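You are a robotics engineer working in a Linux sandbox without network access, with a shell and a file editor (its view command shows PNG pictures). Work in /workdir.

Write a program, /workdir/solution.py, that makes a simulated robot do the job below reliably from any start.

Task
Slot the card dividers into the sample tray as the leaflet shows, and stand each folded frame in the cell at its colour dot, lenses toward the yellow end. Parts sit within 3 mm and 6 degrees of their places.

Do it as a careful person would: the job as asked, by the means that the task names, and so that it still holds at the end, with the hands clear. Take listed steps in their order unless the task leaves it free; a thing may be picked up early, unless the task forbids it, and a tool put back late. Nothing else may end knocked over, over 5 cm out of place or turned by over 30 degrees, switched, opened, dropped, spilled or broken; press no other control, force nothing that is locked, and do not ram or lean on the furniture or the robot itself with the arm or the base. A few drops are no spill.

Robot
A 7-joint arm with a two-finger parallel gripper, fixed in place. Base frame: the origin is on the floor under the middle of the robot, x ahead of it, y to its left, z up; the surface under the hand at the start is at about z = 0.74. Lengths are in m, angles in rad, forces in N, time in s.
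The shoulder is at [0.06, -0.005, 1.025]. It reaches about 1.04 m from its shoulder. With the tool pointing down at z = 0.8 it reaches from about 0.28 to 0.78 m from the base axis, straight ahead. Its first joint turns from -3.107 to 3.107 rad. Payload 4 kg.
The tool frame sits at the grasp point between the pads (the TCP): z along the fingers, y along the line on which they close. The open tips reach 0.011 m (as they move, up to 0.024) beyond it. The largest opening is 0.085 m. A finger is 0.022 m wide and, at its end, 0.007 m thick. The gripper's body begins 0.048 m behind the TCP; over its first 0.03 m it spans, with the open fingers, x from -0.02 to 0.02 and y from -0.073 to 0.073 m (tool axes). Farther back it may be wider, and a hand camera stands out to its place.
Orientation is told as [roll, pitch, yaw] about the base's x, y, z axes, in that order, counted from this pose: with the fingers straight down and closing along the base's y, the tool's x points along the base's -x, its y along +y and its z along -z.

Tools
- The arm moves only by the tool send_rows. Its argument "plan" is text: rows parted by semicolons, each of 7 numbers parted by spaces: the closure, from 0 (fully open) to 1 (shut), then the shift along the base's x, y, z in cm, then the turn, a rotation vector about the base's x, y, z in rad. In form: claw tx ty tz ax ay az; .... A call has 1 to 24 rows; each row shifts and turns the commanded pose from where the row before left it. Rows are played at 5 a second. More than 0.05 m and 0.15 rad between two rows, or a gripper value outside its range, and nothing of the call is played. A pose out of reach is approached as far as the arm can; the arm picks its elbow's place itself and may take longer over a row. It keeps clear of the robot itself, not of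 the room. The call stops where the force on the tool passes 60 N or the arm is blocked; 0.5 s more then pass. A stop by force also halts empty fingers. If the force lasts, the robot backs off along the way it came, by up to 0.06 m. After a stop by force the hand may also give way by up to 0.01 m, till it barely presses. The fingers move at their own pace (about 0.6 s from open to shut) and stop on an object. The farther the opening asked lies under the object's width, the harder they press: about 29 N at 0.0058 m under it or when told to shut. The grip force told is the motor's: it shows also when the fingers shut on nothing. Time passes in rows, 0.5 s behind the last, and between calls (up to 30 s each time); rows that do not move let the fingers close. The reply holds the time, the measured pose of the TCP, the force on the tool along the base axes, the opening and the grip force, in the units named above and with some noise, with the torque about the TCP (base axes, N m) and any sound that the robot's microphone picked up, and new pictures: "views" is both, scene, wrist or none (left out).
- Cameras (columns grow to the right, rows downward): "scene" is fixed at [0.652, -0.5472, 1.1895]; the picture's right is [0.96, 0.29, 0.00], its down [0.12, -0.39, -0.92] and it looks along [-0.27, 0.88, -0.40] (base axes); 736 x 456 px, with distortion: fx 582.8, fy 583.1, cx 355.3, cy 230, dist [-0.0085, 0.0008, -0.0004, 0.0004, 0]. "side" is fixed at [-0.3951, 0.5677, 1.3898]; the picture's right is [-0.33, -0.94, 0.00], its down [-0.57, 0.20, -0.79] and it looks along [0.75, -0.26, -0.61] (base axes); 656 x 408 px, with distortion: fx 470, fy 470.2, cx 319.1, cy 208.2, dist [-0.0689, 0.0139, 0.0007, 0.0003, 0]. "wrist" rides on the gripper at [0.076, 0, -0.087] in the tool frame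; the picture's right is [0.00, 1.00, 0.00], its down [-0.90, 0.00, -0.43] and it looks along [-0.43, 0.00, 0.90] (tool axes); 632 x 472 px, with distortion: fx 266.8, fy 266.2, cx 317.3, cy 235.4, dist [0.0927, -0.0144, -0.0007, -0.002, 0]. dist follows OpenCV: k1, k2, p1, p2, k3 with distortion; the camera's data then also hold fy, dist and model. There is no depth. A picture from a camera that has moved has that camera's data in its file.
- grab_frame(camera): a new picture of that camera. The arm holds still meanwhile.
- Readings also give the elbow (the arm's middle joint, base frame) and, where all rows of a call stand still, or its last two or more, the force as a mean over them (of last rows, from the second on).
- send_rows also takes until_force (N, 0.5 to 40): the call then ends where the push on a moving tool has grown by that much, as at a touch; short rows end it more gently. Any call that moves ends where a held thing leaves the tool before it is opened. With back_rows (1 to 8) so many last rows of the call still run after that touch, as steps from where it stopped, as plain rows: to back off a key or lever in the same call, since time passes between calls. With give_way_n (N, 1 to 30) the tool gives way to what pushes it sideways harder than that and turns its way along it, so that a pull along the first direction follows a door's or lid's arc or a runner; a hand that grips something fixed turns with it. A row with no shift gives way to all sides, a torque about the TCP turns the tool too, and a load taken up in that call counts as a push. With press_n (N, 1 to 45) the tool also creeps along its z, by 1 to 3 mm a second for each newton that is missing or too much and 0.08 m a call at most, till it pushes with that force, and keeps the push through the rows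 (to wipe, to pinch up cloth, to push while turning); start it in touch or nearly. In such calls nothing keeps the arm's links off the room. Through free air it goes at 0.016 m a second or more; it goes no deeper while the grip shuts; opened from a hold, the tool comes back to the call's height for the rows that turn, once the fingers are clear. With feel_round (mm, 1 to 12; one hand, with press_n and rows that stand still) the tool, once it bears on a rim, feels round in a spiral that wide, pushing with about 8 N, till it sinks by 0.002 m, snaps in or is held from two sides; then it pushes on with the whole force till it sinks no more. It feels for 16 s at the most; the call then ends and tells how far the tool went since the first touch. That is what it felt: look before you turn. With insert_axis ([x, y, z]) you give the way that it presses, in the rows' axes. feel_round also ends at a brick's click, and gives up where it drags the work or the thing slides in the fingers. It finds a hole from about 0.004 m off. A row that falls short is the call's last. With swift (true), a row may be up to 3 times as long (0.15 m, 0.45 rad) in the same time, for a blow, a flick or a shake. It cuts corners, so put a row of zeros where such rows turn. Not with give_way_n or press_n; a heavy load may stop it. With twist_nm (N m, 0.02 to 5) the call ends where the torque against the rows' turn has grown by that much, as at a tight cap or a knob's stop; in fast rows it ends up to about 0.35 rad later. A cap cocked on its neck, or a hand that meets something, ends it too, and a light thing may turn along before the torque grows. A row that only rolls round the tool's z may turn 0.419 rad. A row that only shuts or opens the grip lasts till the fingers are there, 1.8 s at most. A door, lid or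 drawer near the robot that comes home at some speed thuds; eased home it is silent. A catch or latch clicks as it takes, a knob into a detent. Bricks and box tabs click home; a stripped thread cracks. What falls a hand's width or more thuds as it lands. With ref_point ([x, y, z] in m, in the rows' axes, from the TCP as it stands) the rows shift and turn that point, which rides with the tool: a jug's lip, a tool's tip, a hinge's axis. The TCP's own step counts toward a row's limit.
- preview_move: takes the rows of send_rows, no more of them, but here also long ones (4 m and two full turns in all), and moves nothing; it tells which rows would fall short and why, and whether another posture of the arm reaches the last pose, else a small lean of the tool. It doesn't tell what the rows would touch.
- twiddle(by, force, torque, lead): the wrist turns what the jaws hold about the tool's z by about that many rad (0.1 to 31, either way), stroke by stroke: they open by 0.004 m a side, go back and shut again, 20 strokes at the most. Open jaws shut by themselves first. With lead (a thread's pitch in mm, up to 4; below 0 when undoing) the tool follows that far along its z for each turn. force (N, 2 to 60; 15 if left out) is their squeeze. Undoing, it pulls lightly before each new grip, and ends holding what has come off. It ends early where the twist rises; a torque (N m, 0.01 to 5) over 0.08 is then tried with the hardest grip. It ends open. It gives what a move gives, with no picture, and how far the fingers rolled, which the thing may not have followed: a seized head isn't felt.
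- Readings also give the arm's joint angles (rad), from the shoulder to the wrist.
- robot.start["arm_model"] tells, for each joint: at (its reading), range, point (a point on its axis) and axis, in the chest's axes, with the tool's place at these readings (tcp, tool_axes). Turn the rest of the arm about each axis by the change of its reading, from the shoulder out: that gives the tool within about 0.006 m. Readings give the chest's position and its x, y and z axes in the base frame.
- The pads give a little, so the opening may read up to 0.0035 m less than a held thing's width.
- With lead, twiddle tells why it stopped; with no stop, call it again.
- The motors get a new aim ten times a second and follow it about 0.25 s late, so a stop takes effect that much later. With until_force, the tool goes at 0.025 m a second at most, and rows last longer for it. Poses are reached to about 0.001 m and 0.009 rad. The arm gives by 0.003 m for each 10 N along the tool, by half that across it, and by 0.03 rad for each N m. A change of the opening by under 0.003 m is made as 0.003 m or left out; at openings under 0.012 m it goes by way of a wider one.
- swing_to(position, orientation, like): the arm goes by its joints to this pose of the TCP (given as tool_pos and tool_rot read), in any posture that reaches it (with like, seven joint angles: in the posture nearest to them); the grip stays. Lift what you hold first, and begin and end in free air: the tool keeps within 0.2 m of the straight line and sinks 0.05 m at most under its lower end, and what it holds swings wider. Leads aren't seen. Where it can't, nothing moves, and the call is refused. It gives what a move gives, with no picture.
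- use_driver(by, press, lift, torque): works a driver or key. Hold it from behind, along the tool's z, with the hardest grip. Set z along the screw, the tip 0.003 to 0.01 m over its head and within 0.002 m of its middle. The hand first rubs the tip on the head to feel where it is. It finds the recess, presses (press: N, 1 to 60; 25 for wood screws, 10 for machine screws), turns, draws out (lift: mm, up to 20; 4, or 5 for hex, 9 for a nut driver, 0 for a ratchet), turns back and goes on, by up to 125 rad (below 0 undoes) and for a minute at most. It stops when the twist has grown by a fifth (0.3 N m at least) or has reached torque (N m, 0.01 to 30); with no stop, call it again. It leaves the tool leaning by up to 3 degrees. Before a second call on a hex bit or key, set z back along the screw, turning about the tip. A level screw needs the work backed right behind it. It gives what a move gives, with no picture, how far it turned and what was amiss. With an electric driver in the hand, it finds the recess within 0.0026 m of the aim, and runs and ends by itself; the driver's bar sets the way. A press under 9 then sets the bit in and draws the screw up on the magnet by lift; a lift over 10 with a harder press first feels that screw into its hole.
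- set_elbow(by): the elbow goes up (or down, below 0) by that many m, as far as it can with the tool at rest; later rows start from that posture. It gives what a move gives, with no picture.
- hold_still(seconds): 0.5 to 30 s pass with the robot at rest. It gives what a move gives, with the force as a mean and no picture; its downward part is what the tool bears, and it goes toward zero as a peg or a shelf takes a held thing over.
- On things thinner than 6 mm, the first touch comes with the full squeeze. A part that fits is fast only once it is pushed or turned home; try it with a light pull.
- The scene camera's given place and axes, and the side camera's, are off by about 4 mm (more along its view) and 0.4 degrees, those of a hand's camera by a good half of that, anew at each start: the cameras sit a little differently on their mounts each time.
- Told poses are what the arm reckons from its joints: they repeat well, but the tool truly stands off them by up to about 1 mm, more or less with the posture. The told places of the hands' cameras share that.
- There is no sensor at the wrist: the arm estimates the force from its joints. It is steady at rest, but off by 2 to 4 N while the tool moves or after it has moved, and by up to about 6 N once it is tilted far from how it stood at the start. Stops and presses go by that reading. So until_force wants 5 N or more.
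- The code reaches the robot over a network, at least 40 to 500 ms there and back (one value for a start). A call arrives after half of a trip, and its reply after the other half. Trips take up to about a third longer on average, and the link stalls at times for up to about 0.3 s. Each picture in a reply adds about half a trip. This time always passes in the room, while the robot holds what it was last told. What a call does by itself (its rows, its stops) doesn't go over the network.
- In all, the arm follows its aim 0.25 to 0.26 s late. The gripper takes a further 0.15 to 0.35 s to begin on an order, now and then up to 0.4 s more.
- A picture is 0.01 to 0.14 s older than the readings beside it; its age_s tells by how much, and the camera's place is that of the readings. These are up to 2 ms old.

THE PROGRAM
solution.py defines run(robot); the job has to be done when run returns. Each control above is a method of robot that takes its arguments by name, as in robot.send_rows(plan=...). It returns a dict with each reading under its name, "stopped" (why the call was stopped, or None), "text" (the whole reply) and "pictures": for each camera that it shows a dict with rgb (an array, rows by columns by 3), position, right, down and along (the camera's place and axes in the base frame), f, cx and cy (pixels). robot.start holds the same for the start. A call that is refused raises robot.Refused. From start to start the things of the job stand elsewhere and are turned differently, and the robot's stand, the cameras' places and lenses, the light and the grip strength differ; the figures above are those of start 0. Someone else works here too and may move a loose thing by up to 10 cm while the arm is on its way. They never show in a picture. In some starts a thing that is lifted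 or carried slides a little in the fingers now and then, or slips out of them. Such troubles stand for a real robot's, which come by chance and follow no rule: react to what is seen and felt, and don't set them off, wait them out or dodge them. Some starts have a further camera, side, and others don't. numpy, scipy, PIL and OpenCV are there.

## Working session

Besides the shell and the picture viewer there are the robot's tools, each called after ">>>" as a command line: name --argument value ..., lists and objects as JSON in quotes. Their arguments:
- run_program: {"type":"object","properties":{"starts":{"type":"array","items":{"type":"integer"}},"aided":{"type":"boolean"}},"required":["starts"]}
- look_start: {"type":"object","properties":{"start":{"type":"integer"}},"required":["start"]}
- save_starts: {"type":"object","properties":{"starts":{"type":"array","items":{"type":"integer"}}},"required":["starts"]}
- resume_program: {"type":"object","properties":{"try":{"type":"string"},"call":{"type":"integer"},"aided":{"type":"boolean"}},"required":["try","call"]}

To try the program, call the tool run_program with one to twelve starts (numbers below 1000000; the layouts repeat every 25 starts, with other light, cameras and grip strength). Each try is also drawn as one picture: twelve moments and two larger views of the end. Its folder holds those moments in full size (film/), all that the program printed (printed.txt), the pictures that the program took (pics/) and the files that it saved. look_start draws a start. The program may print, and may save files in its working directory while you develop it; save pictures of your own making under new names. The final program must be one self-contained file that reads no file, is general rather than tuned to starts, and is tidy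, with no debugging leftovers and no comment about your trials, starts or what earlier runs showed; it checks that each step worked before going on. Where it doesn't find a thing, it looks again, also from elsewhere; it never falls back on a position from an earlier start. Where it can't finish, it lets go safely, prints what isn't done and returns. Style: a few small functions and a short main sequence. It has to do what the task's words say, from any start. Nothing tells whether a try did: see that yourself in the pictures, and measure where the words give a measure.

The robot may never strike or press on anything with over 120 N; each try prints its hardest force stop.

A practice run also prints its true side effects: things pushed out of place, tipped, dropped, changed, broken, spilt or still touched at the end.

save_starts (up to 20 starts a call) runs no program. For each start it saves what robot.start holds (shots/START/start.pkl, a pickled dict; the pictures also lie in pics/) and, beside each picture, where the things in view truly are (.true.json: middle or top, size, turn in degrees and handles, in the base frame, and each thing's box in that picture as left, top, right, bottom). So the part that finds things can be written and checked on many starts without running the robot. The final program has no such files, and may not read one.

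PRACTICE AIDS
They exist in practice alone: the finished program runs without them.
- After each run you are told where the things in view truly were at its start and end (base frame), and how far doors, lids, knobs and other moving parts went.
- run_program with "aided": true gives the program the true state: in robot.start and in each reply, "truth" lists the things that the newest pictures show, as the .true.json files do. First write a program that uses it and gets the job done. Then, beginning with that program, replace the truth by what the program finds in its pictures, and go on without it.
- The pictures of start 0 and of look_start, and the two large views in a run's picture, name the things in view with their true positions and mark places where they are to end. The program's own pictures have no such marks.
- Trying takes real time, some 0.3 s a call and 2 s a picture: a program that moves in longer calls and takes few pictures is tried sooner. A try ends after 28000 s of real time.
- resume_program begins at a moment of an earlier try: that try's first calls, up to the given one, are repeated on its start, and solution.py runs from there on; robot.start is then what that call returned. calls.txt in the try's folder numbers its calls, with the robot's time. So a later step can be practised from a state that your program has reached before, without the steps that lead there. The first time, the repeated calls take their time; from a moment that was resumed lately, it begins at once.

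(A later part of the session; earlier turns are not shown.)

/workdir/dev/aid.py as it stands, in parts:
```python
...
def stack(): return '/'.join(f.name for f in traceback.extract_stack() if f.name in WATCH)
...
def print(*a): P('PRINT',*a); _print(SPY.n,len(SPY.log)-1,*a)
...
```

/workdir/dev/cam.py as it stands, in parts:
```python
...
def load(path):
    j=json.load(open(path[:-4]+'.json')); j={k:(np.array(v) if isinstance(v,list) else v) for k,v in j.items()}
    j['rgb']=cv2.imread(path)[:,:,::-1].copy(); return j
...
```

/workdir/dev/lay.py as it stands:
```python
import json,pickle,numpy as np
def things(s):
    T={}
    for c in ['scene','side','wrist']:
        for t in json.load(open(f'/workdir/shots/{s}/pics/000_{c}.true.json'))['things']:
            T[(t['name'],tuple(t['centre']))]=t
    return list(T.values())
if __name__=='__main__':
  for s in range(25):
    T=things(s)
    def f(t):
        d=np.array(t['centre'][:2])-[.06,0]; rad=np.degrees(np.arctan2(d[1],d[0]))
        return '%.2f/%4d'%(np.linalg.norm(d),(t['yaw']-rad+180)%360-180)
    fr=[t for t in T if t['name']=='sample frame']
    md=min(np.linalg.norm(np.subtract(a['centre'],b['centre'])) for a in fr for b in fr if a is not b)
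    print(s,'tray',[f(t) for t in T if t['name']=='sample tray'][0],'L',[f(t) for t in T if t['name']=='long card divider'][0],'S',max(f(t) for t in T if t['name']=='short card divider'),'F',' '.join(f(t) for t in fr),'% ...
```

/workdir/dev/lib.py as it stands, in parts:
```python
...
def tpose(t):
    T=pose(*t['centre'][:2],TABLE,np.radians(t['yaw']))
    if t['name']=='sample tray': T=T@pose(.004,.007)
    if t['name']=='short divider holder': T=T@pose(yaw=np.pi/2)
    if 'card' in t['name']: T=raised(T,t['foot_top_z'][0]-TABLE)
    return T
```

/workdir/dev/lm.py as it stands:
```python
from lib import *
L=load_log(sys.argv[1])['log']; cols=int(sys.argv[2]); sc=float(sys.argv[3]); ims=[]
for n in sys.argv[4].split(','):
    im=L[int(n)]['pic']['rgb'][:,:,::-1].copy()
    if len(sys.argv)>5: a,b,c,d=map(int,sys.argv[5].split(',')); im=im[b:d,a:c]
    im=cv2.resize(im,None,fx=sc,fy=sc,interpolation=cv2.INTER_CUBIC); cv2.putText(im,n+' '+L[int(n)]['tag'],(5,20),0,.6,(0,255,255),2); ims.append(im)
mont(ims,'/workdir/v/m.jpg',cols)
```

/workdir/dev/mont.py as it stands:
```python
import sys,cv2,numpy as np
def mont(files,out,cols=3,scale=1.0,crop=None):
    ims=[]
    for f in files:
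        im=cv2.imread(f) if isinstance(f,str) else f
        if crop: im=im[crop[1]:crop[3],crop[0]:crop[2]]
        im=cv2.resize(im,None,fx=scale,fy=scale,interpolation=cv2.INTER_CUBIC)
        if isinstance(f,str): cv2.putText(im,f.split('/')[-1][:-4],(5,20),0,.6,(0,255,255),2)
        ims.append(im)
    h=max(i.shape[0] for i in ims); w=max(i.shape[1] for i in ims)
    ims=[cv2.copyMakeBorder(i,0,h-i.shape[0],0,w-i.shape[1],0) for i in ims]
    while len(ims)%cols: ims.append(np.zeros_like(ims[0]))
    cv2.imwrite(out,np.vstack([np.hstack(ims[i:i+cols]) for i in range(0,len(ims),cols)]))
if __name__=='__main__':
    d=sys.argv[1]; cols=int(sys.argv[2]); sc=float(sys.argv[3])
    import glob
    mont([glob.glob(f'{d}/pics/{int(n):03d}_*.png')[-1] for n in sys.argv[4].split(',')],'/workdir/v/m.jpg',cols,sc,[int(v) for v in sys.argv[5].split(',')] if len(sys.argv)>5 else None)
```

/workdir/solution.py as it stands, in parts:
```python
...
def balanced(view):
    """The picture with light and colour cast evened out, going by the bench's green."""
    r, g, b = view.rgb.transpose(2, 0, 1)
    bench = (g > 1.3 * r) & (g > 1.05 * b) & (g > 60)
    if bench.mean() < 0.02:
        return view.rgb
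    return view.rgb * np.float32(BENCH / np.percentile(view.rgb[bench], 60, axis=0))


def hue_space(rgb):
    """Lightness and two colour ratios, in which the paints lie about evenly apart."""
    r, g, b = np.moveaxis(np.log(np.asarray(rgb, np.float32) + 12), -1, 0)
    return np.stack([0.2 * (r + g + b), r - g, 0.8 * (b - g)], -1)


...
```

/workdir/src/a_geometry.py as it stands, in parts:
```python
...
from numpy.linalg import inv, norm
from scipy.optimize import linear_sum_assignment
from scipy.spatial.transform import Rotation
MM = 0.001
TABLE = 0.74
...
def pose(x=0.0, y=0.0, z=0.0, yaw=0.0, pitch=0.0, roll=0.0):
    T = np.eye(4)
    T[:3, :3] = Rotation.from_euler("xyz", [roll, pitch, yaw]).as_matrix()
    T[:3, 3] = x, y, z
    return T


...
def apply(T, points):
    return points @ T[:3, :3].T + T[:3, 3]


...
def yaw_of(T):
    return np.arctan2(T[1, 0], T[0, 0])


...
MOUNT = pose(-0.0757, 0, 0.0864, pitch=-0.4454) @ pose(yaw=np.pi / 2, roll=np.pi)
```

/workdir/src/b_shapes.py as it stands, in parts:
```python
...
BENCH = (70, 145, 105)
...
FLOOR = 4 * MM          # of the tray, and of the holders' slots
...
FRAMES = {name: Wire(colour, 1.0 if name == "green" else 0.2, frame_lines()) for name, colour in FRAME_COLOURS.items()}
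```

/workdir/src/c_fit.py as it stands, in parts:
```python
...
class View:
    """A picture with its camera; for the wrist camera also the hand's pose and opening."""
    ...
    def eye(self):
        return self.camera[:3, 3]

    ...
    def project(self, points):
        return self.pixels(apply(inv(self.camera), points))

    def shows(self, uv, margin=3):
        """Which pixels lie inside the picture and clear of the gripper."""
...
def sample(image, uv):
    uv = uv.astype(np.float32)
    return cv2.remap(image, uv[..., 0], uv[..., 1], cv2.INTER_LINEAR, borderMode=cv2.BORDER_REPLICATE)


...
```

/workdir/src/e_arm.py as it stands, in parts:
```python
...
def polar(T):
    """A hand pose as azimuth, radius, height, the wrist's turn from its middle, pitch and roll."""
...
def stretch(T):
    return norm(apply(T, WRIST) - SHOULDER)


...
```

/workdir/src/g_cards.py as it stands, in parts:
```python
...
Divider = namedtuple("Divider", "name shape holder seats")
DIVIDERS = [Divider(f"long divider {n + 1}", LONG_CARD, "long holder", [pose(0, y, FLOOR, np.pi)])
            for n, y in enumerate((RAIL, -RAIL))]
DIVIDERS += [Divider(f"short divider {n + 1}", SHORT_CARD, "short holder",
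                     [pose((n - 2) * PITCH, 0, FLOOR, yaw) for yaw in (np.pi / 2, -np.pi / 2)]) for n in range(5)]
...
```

```bash
cd /workdir/dev; python3 - <<'E'
from lib import *
L=pickle.load(open('../runs/011_start19/log.pkl','rb'))
for n,tag,r in L['moves']:
    if 205<=n<=236 or 254<=n<=260:
        T=pose(*r['tool_pos'],*r['tool_rot'][::-1]); p=polar(T)
        print(n,tag[-30:],'az %.0f r %.2f z %.3f turn %.0f p %.0f r %.0f st %.3f'%(np.degrees(p[0]),p[1],p[2],*np.degrees(p[3:]),stretch(T)),np.array(r['joint angles']),str(r['stopped'])[:30])
print([(j['range']) for j in pickle.load(open('../shots/0/start.pkl','rb'))['arm_model']['joints']] if 'joints' in pickle.load(open('../shots/0/start.pkl','rb'))['arm_model'] else pickle.load(open('../shots/0/start.pkl','rb'))['arm_model'])
E
sed -n '230,234p' ../runs/011_start19/calls.txt | cut -c1-300
```

```text
205 place_frame/visit/travel az 43 r 0.68 z 0.851 turn -10 p 3 r -1 st 0.675 [ 0.82  1.02  0.2   0.83 -0.18  1.25 -0.09] None
207 place_frame/take_frame/open_to az 43 r 0.68 z 0.851 turn -10 p 3 r -1 st 0.675 [ 0.82  1.02  0.2   0.83 -0.18  1.25 -0.09] None
208 _frame/take_frame/visit/travel az 11 r 0.62 z 0.859 turn 125 p -0 r 0 st 0.634 [ 0.09  0.91 -0.24  1.06  0.2   1.18  2.07] None
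209 _frame/take_frame/visit/travel az 5 r 0.84 z 0.847 turn 150 p -14 r 31 st 0.714 [-0.17  1.3  -0.57  0.46  0.13  1.    2.85] None
211 place_frame/take_frame az 9 r 0.84 z 0.826 turn 146 p -12 r 31 st 0.716 [-0.08  1.33 -0.55  0.45  0.13  0.99  2.76] None
212 place_frame/take_frame/trim az 9 r 0.84 z 0.787 turn 146 p -11 r 30 st 0.718 [-0.07  1.39 -0.55  0.42  0.13  0.97  2.78] None
213 _frame/take_frame/grip/open_to az 9 r 0.84 z 0.790 turn 146 p -11 r 30 st 0.718 [-0.07  1.39 -0.55  0.42  0.13  0.97  2.77] None
214 place_frame/take_frame/lift az 9 r 0.84 z 0.846 turn 146 p -12 r 31 st 0.719 [-0.07  1.31 -0.55  0.42  0.13  1.03  2.75] None
216 place_frame/visit/travel az 34 r 0.62 z 0.859 turn 36 p 0 r 0 st 0.635 [ 0.62  0.89  0.07  1.07 -0.05  1.18  0.66] None
217 place_frame/visit/travel az 44 r 0.71 z 0.837 turn -9 p 5 r 19 st 0.717 [ 0.98  1.24  0.37  0.45  0.01  1.48 -0.28] None
219 place_frame/trim az 44 r 0.71 z 0.834 turn -9 p 1 r 21 st 0.735 [ 0.92  1.41  0.42  0.04 -0.06  1.77 -0.25] None
220 place_frame/trim az 44 r 0.71 z 0.834 turn -9 p 1 r 21 st 0.735 [ 0.93  1.41  0.42  0.06 -0.05  1.76 -0.25] None
221 place_frame/trim az 44 r 0.71 z 0.832 turn -9 p 1 r 21 st 0.735 [ 0.92  1.42  0.42  0.04 -0.05  1.77 -0.24] None
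222 place_frame/trim az 44 r 0.71 z 0.832 turn -9 p 1 r 21 st 0.735 [ 0.93  1.42  0.42  0.04 -0.05  1.77 -0.24] None
223 place_frame/trim az 44 r 0.71 z 0.831 turn -8 p 1 r 21 st 0.735 [ 0.93  1.42  0.42  0.04 -0.05  1.77 -0.23] None
224 place_frame/trim az 44 r 0.71 z 0.831 turn -8 p 1 r 21 st 0.735 [ 0.93  1.42  0.42  0.04 -0.05  1.77 -0.23] None
225 place_frame/trim az 44 r 0.71 z 0.830 turn -8 p 0 r 22 st 0.734 [ 0.93  1.41  0.42  0.07 -0.05  1.76 -0.23] None
226 place_frame/feel az 44 r 0.71 z 0.797 turn -8 p 0 r 21 st 0.731 [ 0.96  1.4   0.42  0.22 -0.04  1.63 -0.24] None
227 place_frame/open_to az 44 r 0.71 z 0.797 turn -8 p 0 r 22 st 0.732 [ 0.95  1.4   0.42  0.2  -0.04  1.64 -0.24] None
228 place_frame/lift az 44 r 0.71 z 0.835 turn -11 p 41 r 14 st 0.540 [ 1.34  0.97  0.67  1.53  0.02  0.23 -0.61] None
229 place_frame/visit/travel az 39 r 0.65 z 0.890 turn -13 p 28 r 7 st 0.547 [ 1.02  0.72  0.36  1.49  0.09  0.55 -0.45] None
231 place_frame/take_frame/open_to az 39 r 0.65 z 0.890 turn -13 p 28 r 7 st 0.547 [ 1.02  0.72  0.36  1.49  0.09  0.55 -0.45] None
232 _frame/take_frame/visit/travel az 3 r 0.61 z 0.890 turn 97 p 23 r -17 st 0.733 [-0.12  1.33 -0.41  0.15  0.06  2.05  1.76] None
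233 _frame/take_frame/visit/travel az 3 r 0.61 z 0.889 turn 98 p 23 r -17 st 0.732 [-0.13  1.32 -0.41  0.17  0.07  2.04  1.78] None
235 ame/visit/search/survey/travel az 3 r 0.60 z 0.966 turn 100 p 22 r -12 st 0.729 [-0.14  1.18 -0.42  0.24  0.06  2.04  1.76] None
236 take_frame/visit/search/survey az -30 r 0.55 z 0.966 turn 98 p 22 r -13 st 0.676 [-0.82  0.92 -0.38  0.81 -0.03  1.74  1.76] None
254 _frame/take_frame/visit/travel az 30 r 0.56 z 0.964 turn 136 p 21 r -12 st 0.717 [ 0.46  1.07 -0.13  0.45  0.01  2.04  2.41] None
255 _frame/take_frame/visit/travel az 7 r 0.62 z 0.964 turn 152 p 11 r -9 st 0.732 [ 0.14  1.16 -0.05  0.18  0.09  2.04  2.65] None
257 place_frame/take_frame az 9 r 0.62 z 0.956 turn 149 p 11 r -9 st 0.733 [ 0.17  1.18 -0.06  0.16  0.09  2.04  2.61] None
258 place_frame/take_frame/trim az 9 r 0.62 z 0.916 turn 149 p 11 r -9 st 0.722 [0.18 1.14 0.02 0.39 0.01 1.86 2.62] None
259 place_frame/take_frame/trim az 9 r 0.62 z 0.911 turn 147 p 8 r -7 st 0.705 [0.17 1.05 0.02 0.58 0.01 1.7  2.58] None
260 place_frame/take_frame/trim az 8 r 0.62 z 0.907 turn 146 p 6 r -5 st 0.687 [0.15 0.98 0.02 0.73 0.   1.55 2.55] None
{'at': [0.04189, 0.38188, -0.57893, 1.39696, 0.20874, 1.42297, 2.52427], 'range': [[-3.05433, 3.05433], [-2.19911, 2.19911], [-3.05433, 3.05433], [0.03491, 2.53073], [-3.05433, 3.05433], [-2.04204, 2.04204], [-3.05433, 3.05433]], 'point': [[0.06, 0.0, -0.1284], [0.0602, -0.0054, 0.0], [0.1388, -0.0085, 0.1952], [0.2137, 0.0, 0.3918], [0.3783, 0.1247, 0.3625], [0.4636, 0.1855, 0.3469], [0.4637, 0.1856, 0.1795]], 'axis': [[0.0, 0.0, 1.0], [-0.0418, 0.9991, 0.0], [-0.3723, -0.0156, -0.928], [-0.5423, 0.8151, 0.2039], [-0.8062, -0.5731, 0.1467], [-0.5795, 0.815, -0.001], [-0.0012, 0.0004, 1.0]], 'slides': [False, False, False, False, False, False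, False], 'tcp': [0.4638, 0.1855, 0.0374], 'tool_axes': [[-1.0, -0.0009, -0.0012], [-0.0009, 1.0, -0.0004], [0.0012, -0.0004, -1.0]]}
230 384.3 s grab_frame
231 386.0 s send_rows
232 391.7 s send_rows
233 392.7 s send_rows
234 393.0 s grab_frame
```

```bash
cd /workdir/dev; cat > t_clear.py <<'E'
from lib import *
from lay import things
W=FRAMES['red']
for s in range(25):
    F=[tpose(t) for t in things(s) if t['name']=='sample frame']; out=''
    for i,f in enumerate(F):
        for j in range(6):
            if j==i: continue
            P=apply(inv(f)@F[j],W.points)*1000
            m=(abs(P[:,0])<11+2.3+1)&(P[:,2]>18)
            y=P[m,1]; 
            if len(y):
                g=np.where(y<5,-7.5-y-2.2,y-17-1.5).min()
                if g<18: out+=' [%d by %d: %.1f%s]'%(i,j,g,'' if j>i else ' (gone)')
    if out: print(s,out)
E
python3 t_clear.py; python3 lm.py ../runs/011_start14 2 1 19,20; cp ../v/m.jpg ../v/a.jpg;  python3 lm.py ../runs/011_start7 2 1 60,61; python3 -c "
from mont import mont
mont(['/workdir/v/a.jpg','/workdir/v/m.jpg'],'/workdir/v/m.jpg',1)"; grep -h "left the tool" ../runs/01*/log.txt | cut -c1-120
```

```text
13  [1 by 5: 17.9] [5 by 1: 15.3 (gone)]
24  [0 by 4: 11.8] [4 by 0: 11.9 (gone)]
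139 38 insert_card/insert_card/visit/travel z 120.4 F [-0.3, 0.1, 0.6] w 0.0 stopped in row 4: the held thing left the t
58 18 insert_card/insert_card/visit/travel z 119.7 F [-0.7, -0.8, 0.1] w 0.0 stopped in row 6: the held thing left the t
195 47 take_card/lift z 89.5 F [1.3, -0.7, -0.3] w 0.0 stopped in row 2: the held thing left the tool; the commanded pos
240 59 place_frame/take_frame/lift z 108.9 F [1.2, -1.4, -1.7] w 0.0 stopped in row 3: the held thing left the tool; the
36 13 take_card/lift z 89.9 F [1.3, 0.6, -0.8] w 0.0 stopped in row 2: the held thing left the tool; the commanded pose 
```

View /workdir/v/m.jpg

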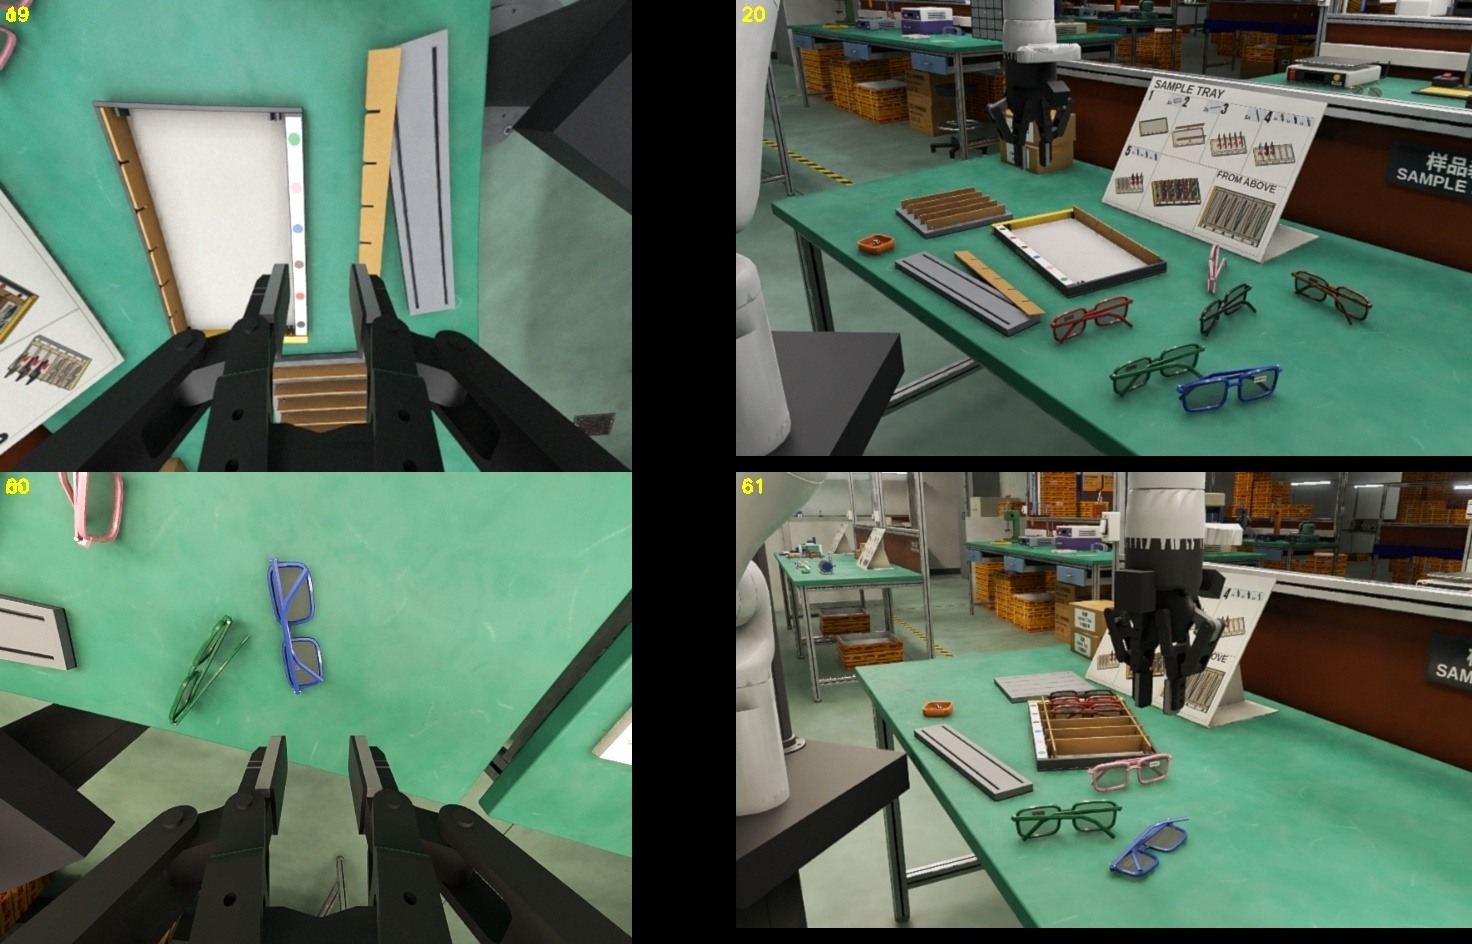

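```bash
cd /workdir; cat > src/d_spot.py <<'E'


# ---------------------------------------------------------------- spotting things from afar

CELL = 2.5 * MM
SPOT = CELL * np.stack(np.meshgrid(*[np.arange(-100, 101)] * 2), -1)    # the grid round a thing


def balanced(view):
    """The picture with light and colour cast evened out, going by the bench's green."""
    r, g, b = view.rgb.transpose(2, 0, 1)
    bench = (g > 1.35 * r) & (g > 1.05 * b) & (g > 60)
    if bench.mean() < 0.02:
        return view.rgb
    return view.rgb * np.float32(BENCH / np.percentile(view.rgb[bench], 60, axis=0))


def hue_space(rgb):
    """Lightness and two colour ratios, in which the paints lie about evenly apart."""
    r, g, b = np.moveaxis(np.log(np.asarray(rgb, np.float32) + 12), -1, 0)
    return np.stack([0.2 * (r + g + b), r - g, 0.8 * (b - g)], -1)


def cues(view):
    """For each kind of surface, how much each pixel looks like it."""
    rgb = balanced(view)
    light, red, blue = hue_space(rgb).transpose(2, 0, 1)
    around = cv2.medianBlur(np.uint8(np.clip(rgb, 0, 255)), 2 * int(0.022 * view.focal / (view.eye[2] - TABLE)) + 7)
    neutral, card = (abs(red) < 0.25) & (blue > -0.28), (red > 0.08) & (blue < -0.25)
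    return {"green": red < -0.35, "pale": neutral & (light > 3.0), "dark": light < 2.75, "card": card,
            "plate": card | (neutral & (light > 2.5) & (light < 3.15)),
            "thin": np.clip(norm(rgb - around, axis=2) / 40 - 0.15, 0, 1) * (hue_space(around)[..., 1] < -0.3)}


class Plan:
    """The bench from above, put together from pictures."""

    def __init__(self, views):
        self.views, self.cues = views, [cues(view) for view in views]
        eyes = np.array([view.eye for view in views])
        margin = eyes[:, 2].max() - TABLE
        low, high = eyes.min(0) - margin, eyes.max(0) + margin
        self.xy = np.stack(np.meshgrid(np.arange(low[0], high[0], CELL), np.arange(low[1], high[1], CELL)), -1)

    def layer(self, cue, z):
        """A cue as it lies at a height over the bench; pictures from straight above count most."""
        total, weights = 0, 0.01
        points = np.insert(self.xy, 2, TABLE + z, -1)
        for view, maps in zip(self.views, self.cues):
            uv = view.project(points)
            weight = view.shows(uv) * ((view.eye[2] - TABLE - z) / norm(points - view.eye, axis=2)) ** 6
            total, weights = total + weight * sample(np.float32(maps[cue]), uv), weights + weight
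        return np.float32(total / weights)

    def matches(self, pattern, count=1, symmetric=False):
        """The poses at which a pattern of (cue, height, stencil) answers best, as (score, pose)."""
        stencils = np.float32(np.dstack([stencil for _, _, stencil in pattern]))
        half = int(norm(SPOT[stencils.any(2)], axis=1).max() / CELL) + 1
        layers = np.pad(np.dstack([self.layer(cue, z) for cue, z, _ in pattern]), ((half,) * 2, (half,) * 2, (0, 0)))
        best, yaw = np.zeros(self.xy.shape[:2], np.float32), np.zeros(self.xy.shape[:2])
        for turn in range(0, 180 if symmetric else 360, 4):
            matrix = cv2.getRotationMatrix2D((100, 100), -turn, 1) + [[0, 0, half - 100]] * 2
            score = cv2.matchTemplate(layers, cv2.warpAffine(stencils, matrix, (2 * half + 1,) * 2), cv2.TM_CCORR)
            yaw[score > best] = np.radians(turn)
            best = np.maximum(best, score)
        found = []
        for _ in range(count):
            at = np.unravel_index(best.argmax(), best.shape)
            found.append((best[at], pose(*self.xy[at], TABLE, yaw[at])))
            best[norm(self.xy - self.xy[at], axis=2) < 0.02] = 0
        return found


def patch(x0, x1, y0, y1):
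    return ((SPOT >= np.array([x0, y0]) * MM) & (SPOT <= np.array([x1, y1]) * MM)).all(-1)


def ring(x0, x1, y0, y1, inner=4, outer=18):
    return patch(x0 - outer, x1 + outer, y0 - outer, y1 + outer) & ~patch(x0 - inner, x1 + inner, y0 - inner, y1 + inner)


def evenly(region):
    return region / region.sum()


def holder_pattern(x, y):
    return [("plate", 13 * MM, 0.55 * evenly(patch(-x, x, -y, y))), ("green", 6 * MM, 0.45 * evenly(ring(-x, x, -y, y)))]


def wire_pattern(points):
    """Thin lines at the heights of a frame's tubes, with bare bench beside them."""
    pattern = []
    for z in np.percentile(points[:, 2], (8, 35, 65, 92)):
        line = points[abs(points[:, 2] - z) < 3 * MM, :2]
        gap = cKDTree(line).query(SPOT)[0]
        on, off = np.exp(-(gap / (2.2 * MM)) ** 2), np.exp(-(gap / (10 * MM)) ** 2) * (gap < 0.02)
        pattern.append(("thin", z, (evenly(on * (gap < 0.02)) - 0.8 * evenly(off)) / 2))
    return pattern


PATTERNS = {
    "tray": [("pale", FLOOR, 0.3 * evenly(patch(-135, 135, -75, 75))),
             ("card", 20 * MM, 0.35 * evenly(patch(-160, -148, -103, 89))),
             ("green", 10 * MM, 0.2 * evenly(ring(-160, 152, -103, 89))),
             ("dark", 15 * MM, 0.15 * evenly(patch(-140, 152, 82, 89) | patch(145, 152, -103, 89)))],
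    "long holder": holder_pattern(158, 30), "short holder": holder_pattern(95, 85),
    "leaflet": [("pale", 0, 0.5 * evenly(patch(-205, 205, 5, 50))),
                ("green", 0, 0.25 * evenly(patch(-210, 210, -22, -6)) + 0.25 * evenly(
                    patch(-240, 240, -10, 20) & ~patch(-218, 218, -10, 20)))]}
E
sed -i 's/^from scipy.optimize import linear_sum_assignment/from scipy.optimize import linear_sum_assignment\nfrom scipy.spatial import cKDTree/' src/a_geometry.py
cat > dev/t_spot.py <<'E'
from lib import *
import time
from multiprocessing import Pool
def err(T,G,sym=2*np.pi):
    d=inv(G)@T; return d[0,3]*1000,d[1,3]*1000,np.degrees((yaw_of(d)+sym/2)%sym-sym/2)
def survey_of(r):
    L=pickle.load(open(r+'/log.pkl','rb')); E=L['log'][:9]
    views=[View(dict(e['pic'],rgb=cv2.imdecode(e['pic']['rgb'],1)),MOUNT,e['width']) for e in E]
    S=L['start']; G={}
    G['tray']=tpose([t for t in S if t['name']=='sample tray'][0])
    for n in ('long','short'):
        c=[t for t in S if t['name']==n+' card divider']; G[n+' holder']=pose(*np.mean([t['centre'][:2] for t in c],0),TABLE,np.radians(c[0]['yaw']))
    lf=[t for t in L['truth'] if t['name']=='leaflet']
    if lf: G['leaflet']=tpose(lf[0])@pose(y=-.0965)
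    for c,t in zip(FRAMES,[t for t in S if t['name']=='sample frame']): G[c]=tpose(t)
    return views,G
def one(r):
    cv2.setNumThreads(1)
    views,G=survey_of(r); t0=time.time(); plan=Plan(views); out=r[14:]
    for n,p in PATTERNS.items():
        m=plan.matches(p,1,'holder' in n); sc,T=m[0]
        out+=' %s %.2f'%(n[:2],sc)+('(%.0f %.0f %.0f)'%err(T,G[n],np.pi if 'holder' in n else 2*np.pi) if n in G else '')
    t1=time.time(); out+=' |'
    for sc,T in plan.matches(wire_pattern(FRAMES['red'].points),10):
        e={c:err(T,G[c]) for c in FRAMES}; c=min(e,key=lambda c:norm(e[c][:2]))
        out+=' %.2f[%s %.0f,%.0f]'%(sc,c[:3],norm(e[c][:2]),e[c][2]) if norm(e[c][:2])<19 else ' %.2f-'%sc
    return out+' t %.0f %.0f'%(t1-t0,time.time()-t1)
if __name__=='__main__':
    R=sorted(sum([glob.glob(f'/workdir/runs/{a}*') for a in sys.argv[1:]],[]))
    for o in Pool(2).imap(one,R): print(o,flush=True)
E
cd dev; OMP_NUM_THREADS=1 python3 t_spot.py 009 010_start[123] 010_start20 011
```

```text
009_start0 tr 0.53(-2 -2 -2) lo 0.90(-2 1 1) sh 0.91(-1 1 -1) le 0.82(-71 -92 176) | 0.68[bla 2,1] 0.55[blu 2,2] 0.54[bro 3,-2] 0.50[red 2,0] 0.49- 0.48- 0.47[pin 3,0] 0.46- 0.46- 0.46- t 14 5
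010_start1 tr 0.56(-3 1 2) lo 0.89(-1 3 -1) sh 0.90(3 -0 1) le 0.84(6 1 -0) | 0.70[pin 2,-2] 0.63[bro 4,-1] 0.62[red 3,-1] 0.61[bla 3,1] 0.60[blu 2,1] 0.52- 0.52- 0.51- 0.49- 0.48- t 14 5
010_start19 tr 0.47(-0 -1 2) lo 0.85(-1 -1 -2) sh 0.88(-1 0 1) le 0.78(-3 2 -3) | 0.73[red 3,2] 0.70[bro 4,0] 0.65[pin 3,0] 0.62[bla 3,-2] 0.62[blu 8,-1] 0.57[gre 4,1] 0.54- 0.53- 0.51- 0.50- t 10 5
010_start2 tr 0.58(-3 0 -1) lo 0.89(-2 -1 2) sh 0.91(-1 2 -1) le 0.85(-3 3 -2) | 0.72[bro 2,-1] 0.70[bla 5,-1] 0.67[blu 3,1] 0.63[pin 2,2] 0.57- 0.54- 0.53- 0.53- 0.52- 0.51- t 11 5
010_start20 tr 0.56(-2 -1 2) lo 0.87(-1 2 2) sh 0.92(0 1 -1) le 0.84(3 -1 1) | 0.69[red 3,1] 0.63[bro 3,-2] 0.62[bla 3,0] 0.57- 0.57- 0.55[pin 1,1] 0.54- 0.51- 0.50- 0.50- t 11 6
010_start20 tr 0.56(-2 -1 2) lo 0.87(-1 2 2) sh 0.92(0 1 -1) le 0.84(3 -1 1) | 0.69[red 3,1] 0.63[bro 3,-2] 0.62[bla 3,0] 0.57- 0.57- 0.55[pin 1,1] 0.54- 0.51- 0.50- 0.50- t 11 6
010_start3 tr 0.56(0 -4 -1) lo 0.92(-2 -1 -1) sh 0.93(-0 -1 -1) le 0.84 | 0.72[pin 0,1] 0.68[bla 4,-1] 0.58[blu 4,-1] 0.57[bro 4,1] 0.52- 0.51[red 2,2] 0.49- 0.45- 0.44[bro 17,1] 0.44[gre 2,-0] t 11 5
011_start10 tr 0.60(54 -42 76) lo 0.93(0 -3 -1) sh 0.96(2 -3 -1) le 0.83(6 -4 1) | 0.74[blu 3,0] 0.71[bla 2,-2] 0.62[red 3,-1] 0.60- 0.55- 0.51[gre 6,-1] 0.50- 0.49- 0.48- 0.47[pin 4,-0] t 11 5
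011_start11 tr 0.58(-1 -4 -1) lo 0.91(-2 -3 1) sh 0.92(-0 -3 -1) le 0.84 | 0.74[bro 3,-1] 0.70[bla 4,-2] 0.67[pin 3,1] 0.58[red 4,-1] 0.56[blu 3,-2] 0.55- 0.54[gre 4,1] 0.49[pin 19,1] 0.49[bro 17,-1] 0.47- t 11 6
011_start12 tr 0.57(2 -1 -0) lo 0.87(1 -1 1) sh 0.88(2 -2 1) le 0.83(7 -1 1) | 0.74[red 4,0] 0.67[pin 6,3] 0.64[bla 3,-1] 0.57[bro 2,0] 0.57[pin 17,-1] 0.54[gre 1,2] 0.50[red 18,0] 0.48[blu 3,1] 0.47- 0.47- t 11 6
011_start13 tr 0.57(-2 -5 -1) lo 0.82(2 -3 0) sh 0.87(-1 -3 -1) le 0.81(-1 -6 -3) | 0.70[bla 7,1] 0.64[pin 7,-1] 0.58[bro 6,-0] 0.57[blu 4,1] 0.47- 0.47[gre 4,-1] 0.46- 0.46- 0.44- 0.43- t 13 7
011_start14 tr 0.57(-3 0 -2) lo 0.92(-2 2 0) sh 0.93(1 2 0) le 0.87(4 2 1) | 0.69[bla 2,-1] 0.59[bro 2,1] 0.57[blu 2,1] 0.51[pin 1,2] 0.48- 0.47- 0.45- 0.45- 0.45- 0.45- t 13 6
011_start19 tr 0.47(-2 -1 2) lo 0.85(-0 -2 -2) sh 0.88(2 -0 1) le 0.78(-4 2 -3) | 0.73[red 2,2] 0.69[bro 1,0] 0.66[pin 1,0] 0.62[blu 9,-1] 0.62[bla 3,-2] 0.58[gre 3,1] 0.53- 0.52- 0.52- 0.50- t 13 6
011_start4 tr 0.52(-3 -2 -2) lo 0.77(-3 273 -7) sh 0.85(0 -1 -2) le 0.81(4 -2 1) | 0.66[pin 1,1] 0.66[bla 2,-0] 0.63[red 3,-0] 0.62[bro 4,-2] 0.49[blu 1,-1] 0.47- 0.47- 0.47- 0.46- 0.46- t 13 6
011_start5 tr 0.60(52 -36 91) lo 0.90(-1 -6 -2) sh 0.94(0 -2 0) le 0.85(4 -3 1) | 0.73[bla 4,0] 0.70[blu 5,0] 0.63[pin 3,1] 0.57[blu 17,4] 0.52- 0.51[bro 2,-2] 0.51- 0.51[red 4,-2] 0.49[gre 4,1] 0.48- t 13 7
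011_start6 tr 0.55(-80 -71 91) lo 0.89(-2 -1 0) sh 0.91(-2 0 2) le 0.81(149 -29 -177) | 0.71[pin 2,0] 0.65[bla 4,1] 0.51- 0.51[gre 4,1] 0.51[blu 3,1] 0.51- 0.48- 0.47- 0.46- 0.45- t 13 7
011_start7 tr 0.56(-0 -2 1) lo 0.85(-2 -2 2) sh 0.89(-1 0 -2) le 0.81(197 -138 156) | 0.72[bla 2,-2] 0.70[pin 4,-2] 0.68[blu 3,-0] 0.54[red 5,2] 0.52[bro 3,-2] 0.52- 0.52[pin 18,2] 0.51- 0.51- 0.50- t 14 6
011_start8 tr 0.57(-4 -4 -0) lo 0.93(-2 -3 1) sh 0.93(-3 0 -2) le 0.83(-37 -99 172) | 0.67[bro 7,-0] 0.61[bla 7,1] 0.56[blu 6,2] 0.51[gre 5,-1] 0.50[red 3,0] 0.49[pin 5,-1] 0.47- 0.45[bro 14,-0] 0.43- 0.43- t 13 6
011_start9 tr 0.39(398 279 -90) lo 0.77(0 -2 -1) sh 0.87(1 -3 -2) le 0.76(0 -7 -2) | 0.78[red 1,-1] 0.78[bla 4,0] 0.62[pin 2,-1] 0.61[bro 5,-0] 0.56[blu 2,1] 0.52[gre 6,-1] 0.49- 0.49- 0.47- 0.47- t 13 7
```

```bash
cd /workdir; ls; wc -l src/* dev/*.py; cat src/a_geometry.py src/b_shapes.py
```

```text
dev
pics
runs
shots
solution.py
src
start0
v
   68 src/a_geometry.py
  144 src/b_shapes.py
  139 src/c_fit.py
  109 src/d_spot.py
  157 src/e_arm.py
   68 src/f_bench.py
  115 src/g_cards.py
   64 src/h_frames.py
   29 src/z_main.py
   75 dev/aid.py
   30 dev/base.py
    4 dev/build.py
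   30 dev/cam.py
   22 dev/cheat.py
   62 dev/ex1.py
   44 dev/ex2.py
   51 dev/ex3.py
   95 dev/ex4.py
   65 dev/ex5.py
   43 dev/frame_ba.py
   36 dev/gather.py
   61 dev/geo.py
   16 dev/lay.py
   25 dev/lib.py
    7 dev/lm.py
   17 dev/mont.py
   15 dev/sf.py
   27 dev/t_cal.py
   15 dev/t_clear.py
   17 dev/t_reach.py
   30 dev/t_spot.py
    9 dev/tl.py
   73 dev/tray_ba.py
   43 dev/tray_ba2.py
 1805 total
"""Slots the card dividers into the sample tray and stands each frame in the cell at its dot.

Things are found by fitting shape models to the wrist camera's pictures. Poses are 4 x 4
matrices in the base frame. The "hand" frame is the tool frame with z up: the fingers close
along its y, and the camera sits on its -x side.
"""
from collections import namedtuple

import cv2
import numpy as np
from numpy.linalg import inv, norm
from scipy.optimize import linear_sum_assignment
from scipy.spatial import cKDTree
from scipy.spatial.transform import Rotation

MM = 0.001
TABLE = 0.74


# ---------------------------------------------------------------- poses

def pose(x=0.0, y=0.0, z=0.0, yaw=0.0, pitch=0.0, roll=0.0):
    T = np.eye(4)
    T[:3, :3] = Rotation.from_euler("xyz", [roll, pitch, yaw]).as_matrix()
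    T[:3, 3] = x, y, z
    return T


def step_pose(step):
    """The pose for a shift and a rotation vector."""
    T = np.eye(4)
    T[:3, :3] = Rotation.from_rotvec(step[3:]).as_matrix()
    T[:3, 3] = step[:3]
    return T


def pose_step(T):
    return np.r_[T[:3, 3], Rotation.from_matrix(T[:3, :3]).as_rotvec()]


def apply(T, points):
    return points @ T[:3, :3].T + T[:3, 3]


def unit(v):
    return v / (norm(v, axis=-1, keepdims=True) + 1e-12)


def wrap(angle):
    return (angle + np.pi) % (2 * np.pi) - np.pi


def yaw_of(T):
    return np.arctan2(T[1, 0], T[0, 0])


def raised(T, by):
    return pose(z=by) @ T


def level(T, z):
    """The pose set upright at a height."""
    return pose(*T[:2, 3], z, yaw_of(T))


HALF_TURN = pose(yaw=np.pi)
MOUNT = pose(-0.0757, 0, 0.0864, pitch=-0.4454) @ pose(yaw=np.pi / 2, roll=np.pi)


# ---------------------------------------------------------------- shapes (sizes in mm)

BENCH = (70, 145, 105)
PAINT = {  # colour of the top and of the sides
    "wall": ((95, 90, 85), (35, 32, 30)), "yellow": ((250, 210, 85), (170, 120, 25)),
    "felt": ((215, 205, 190),) * 2, "label": ((245, 240, 230),) * 2,
    "card": ((215, 160, 85), (115, 75, 28)), "holder": ((140, 133, 130), (55, 60, 58)),
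    "finger": ((35, 35, 33),) * 2}
FRAME_COLOURS = {"black": (35, 40, 38), "red": (150, 35, 30), "brown": (115, 65, 35),
                 "blue": (35, 55, 130), "pink": (215, 140, 150), "green": (35, 85, 50)}
DOT_COLOURS = {"black": (95, 90, 88), "red": (225, 95, 85), "brown": (155, 110, 85),
               "blue": (110, 135, 200), "pink": (245, 180, 195), "green": (115, 180, 115)}
PITCH = 49.7 * MM       # from cell to cell
RAIL = 75 * MM          # from the tray's middle to a long divider
FLOOR = 4 * MM          # of the tray, and of the holders' slots
CARD_HEIGHT = 28 * MM
LONG_SLOTS, SHORT_SLOTS = np.array([19, -19]) * MM, np.array([72, 36, 0, -36, -72]) * MM    # in the holders
TIP = 24.2 * MM           # of nearly shut fingers, below the TCP


def contrast(colours, step, lightness):
    """How far colours go along a step in colour, with that much weight on lightness."""
    weight = step - (1 - lightness) * step.mean(-1, keepdims=True)
    return (colours * weight).sum(-1) / ((step * weight).sum(-1) + 1e-9)


def box(x0, x1, y0, y1, z0, z1, paint):
    return np.array([x0, y0, z0]) * MM, np.array([x1, y1, z1]) * MM, paint


def box_edges(boxes, spacing):
    """Points along the edges of boxes, and the edges' directions."""
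    points, directions = [], []
    for low, high, _ in boxes:
        for axis in np.flatnonzero(high - low > 1.5 * MM):
            n = int((high - low)[axis] / spacing) + 1
            for corner in ((0, 0), (0, 1), (1, 0), (1, 1)):
                share = np.insert(np.tile(np.array(corner, float), (n, 1)), axis, (np.arange(n) + 0.5) / n, 1)
                points.append(low + share * (high - low))
                directions.append(np.tile(np.eye(3)[axis], (n, 1)))
    return np.vstack(points), np.vstack(directions)


class Solid:
    """A thing made of painted boxes, with round dots on it."""
    lightness = 0.15    # counts little on its edges, as shadows lie beside them

    def __init__(self, boxes, dots=(), spacing=4 * MM):
        self.boxes, self.dots = boxes, np.reshape(dots, (-1, 3))
        self.points, self.directions = box_edges(boxes, spacing)

    def outline(self, view, T, scene):
        """Edge points in sight (own frame), the way across each (base frame) and the step in colour."""
        rays = apply(T, self.points) - view.eye
        across = unit(np.cross(rays, self.directions @ T[:3, :3].T))
        probes = [cast(view, unit(rays) + across * px / view.focal, [(self, T), *scene])
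                  for px in (-2, -0.3, 0.3, 2)]
        (_, far_a), (depth_a, a), (depth_b, b), (_, far_b) = probes
        keep = (abs(np.minimum(depth_a, depth_b) - norm(rays, axis=1)) < 2 * MM) & (norm(b - a, axis=1) > 70)
        keep &= (abs(contrast(np.array([far_a - a, far_b - b]), b - a, self.lightness)) < 0.4).all(0)
        ring = np.array([[np.cos(t), np.sin(t), 0] for t in np.arange(12) * np.pi / 6])
        rims = (self.dots[:, None] + 6 * MM * ring).reshape(-1, 3)
        outward = np.tile(ring, (len(self.dots), 1)) @ T[:3, :3].T
        sight = apply(T, rims) - view.eye
        clear = cast(view, unit(sight), scene)[0] > norm(sight, axis=1)
        tangent = np.cross(T[:3, 2], outward)
        return (np.vstack([self.points[keep], rims[clear]]),
                np.vstack([across[keep], unit(np.cross(tangent, -sight))[clear]]),
                np.vstack([(b - a)[keep], np.full((clear.sum(), 3), 90.0)]))


class Wire:
    """A spectacle frame, made of tubes. Its x runs along it, and its lenses face -y."""
    boxes = ()

    def __init__(self, colour, lightness, lines):
        self.colour, self.lightness = np.array(colour, float), lightness
        self.points = np.vstack([(p[1:] + p[:-1]) / 2 for p, _ in lines])
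        self.directions = np.vstack([unit(p[1:] - p[:-1]) for p, _ in lines])
        self.radii = np.vstack([np.tile(r, (len(p) - 1, 1)) for p, r in lines])

    def outline(self, view, T, scene):
        sight = apply(inv(T), view.eye) - self.points
        across = np.cross(sight, self.directions)
        slanted = np.tile(norm(across, axis=1) > 0.4 * norm(sight, axis=1), 2)
        across = unit(across)
        half = norm(across * self.radii, axis=1, keepdims=True)
        points = np.vstack([self.points + half * across, self.points - half * across])
        outward = np.vstack([across, -across]) @ T[:3, :3].T
        rays = apply(T, points) - view.eye
        beside = unit(rays) + outward * 2 / view.focal
        depth, behind = cast(view, beside, scene)
        keep = slanted & (depth > norm(rays, axis=1)) & ~self.covers(view, T, beside)
        keep &= norm(behind - self.colour, axis=1) > 50
        return points[keep], outward[keep], (behind - self.colour)[keep]

    def covers(self, view, T, rays):
        """Which of the rays from the camera meet a tube."""
        rays, centres = unit(rays @ T[:3, :3]), self.points - apply(inv(T), view.eye)
        miss = centres[None] - (rays @ centres.T)[..., None] * rays[:, None]
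        return (norm(miss / self.radii, axis=2) < 1).any(1)


def tube(corners, radii):
    """A line of even short steps through the corners, with the tube's radii along x, y and z."""
    corners = np.array(corners, float)
    along = np.r_[0, np.cumsum(norm(np.diff(corners, axis=0), axis=1))]
    at = np.linspace(0, along[-1], int(along[-1] / 2) + 2)
    return np.stack([np.interp(at, along, c) for c in corners.T], 1) * MM, np.array(radii) * MM


def frame_lines():
    lines = [tube([(-8, -4.5, 30.4), (0, -5.5, 30.4), (8, -4.5, 30.4)], (1.7, 2.4, 1.7))]
    rim = [(34.6 + sx * (14.3 + 0.9 * sz) + 11.6 * np.cos(t), 21.3 + sz * 7.5 + 11.6 * np.sin(t))
           for k, (sx, sz) in enumerate(((1, 1), (-1, 1), (-1, -1), (1, -1)))
           for t in (k + np.linspace(0, 1, 5)) * np.pi / 2]
    for side, fold in ((1, np.radians(8)), (-1, 0)):
        temple = [(side * (67.5 - s * np.cos(fold)), 5.5 + s * np.sin(fold), z)
                  for s, z in ((0, 32.1), (84, 32), (100, 24.8), (122, 3.7))]
        lines += [tube([(side * x, -3.9 - x / 36 + x * x / 670, z) for x, z in rim + rim[:1]], (2.1, 2.4, 2.1)),
                  tube(temple, (2.3, 1.45, 2.3)),
                  tube([(side * 60, -0.1, 32), (side * 66.4, 0.9, 32)], (2, 2.2, 2.5)),
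                  tube([(side * 66.4, 0, 32), (side * 66.4, 6, 32)], (2, 2, 2.5))]
    return lines


def pads(opening):
    """The two finger pads in the hand frame."""
    half = opening / MM / 2
    tip = 11 + np.sqrt(57.5 ** 2 - (half - 5.5) ** 2) - 44
    return Solid([box(-11, 11, y, y + 7, -tip, 37 - tip, "finger") for y in (half, -half - 7)], spacing=1.5 * MM)


TRAY = Solid([box(-148, 148, -85, 85, 0, 4, "felt"), box(-159.6, -147.7, -102.8, 89.2, 0, 20, "yellow"),
              box(148, 152, -103, 89, 0, 20, "wall"), box(-148, 148, 85, 89, 0, 20, "wall"),
              box(-148, 148, -103, -85, 0, 20, "wall"), box(-143.8, 143.8, -101.6, -86.2, 20, 20.1, "label")],
             [((i - 2.5) * PITCH, -93.9 * MM, 20.1 * MM) for i in range(6)])
LONG_CARD = Solid([box(-147, 147, -1, 1, 0, 28, "card")], spacing=2 * MM)
SHORT_CARD = Solid([box(-84, 84, -1, 1, 0, 28, "card")], spacing=2 * MM)
LONG_HOLDER = Solid([box(-158, 158, -30, 30, 0, 13, "holder")])
SHORT_HOLDER = Solid([box(-95, 95, -85, 85, 0, 13, "holder")])
FRAMES = {name: Wire(colour, 1.0 if name == "green" else 0.2, frame_lines()) for name, colour in FRAME_COLOURS.items()}
```

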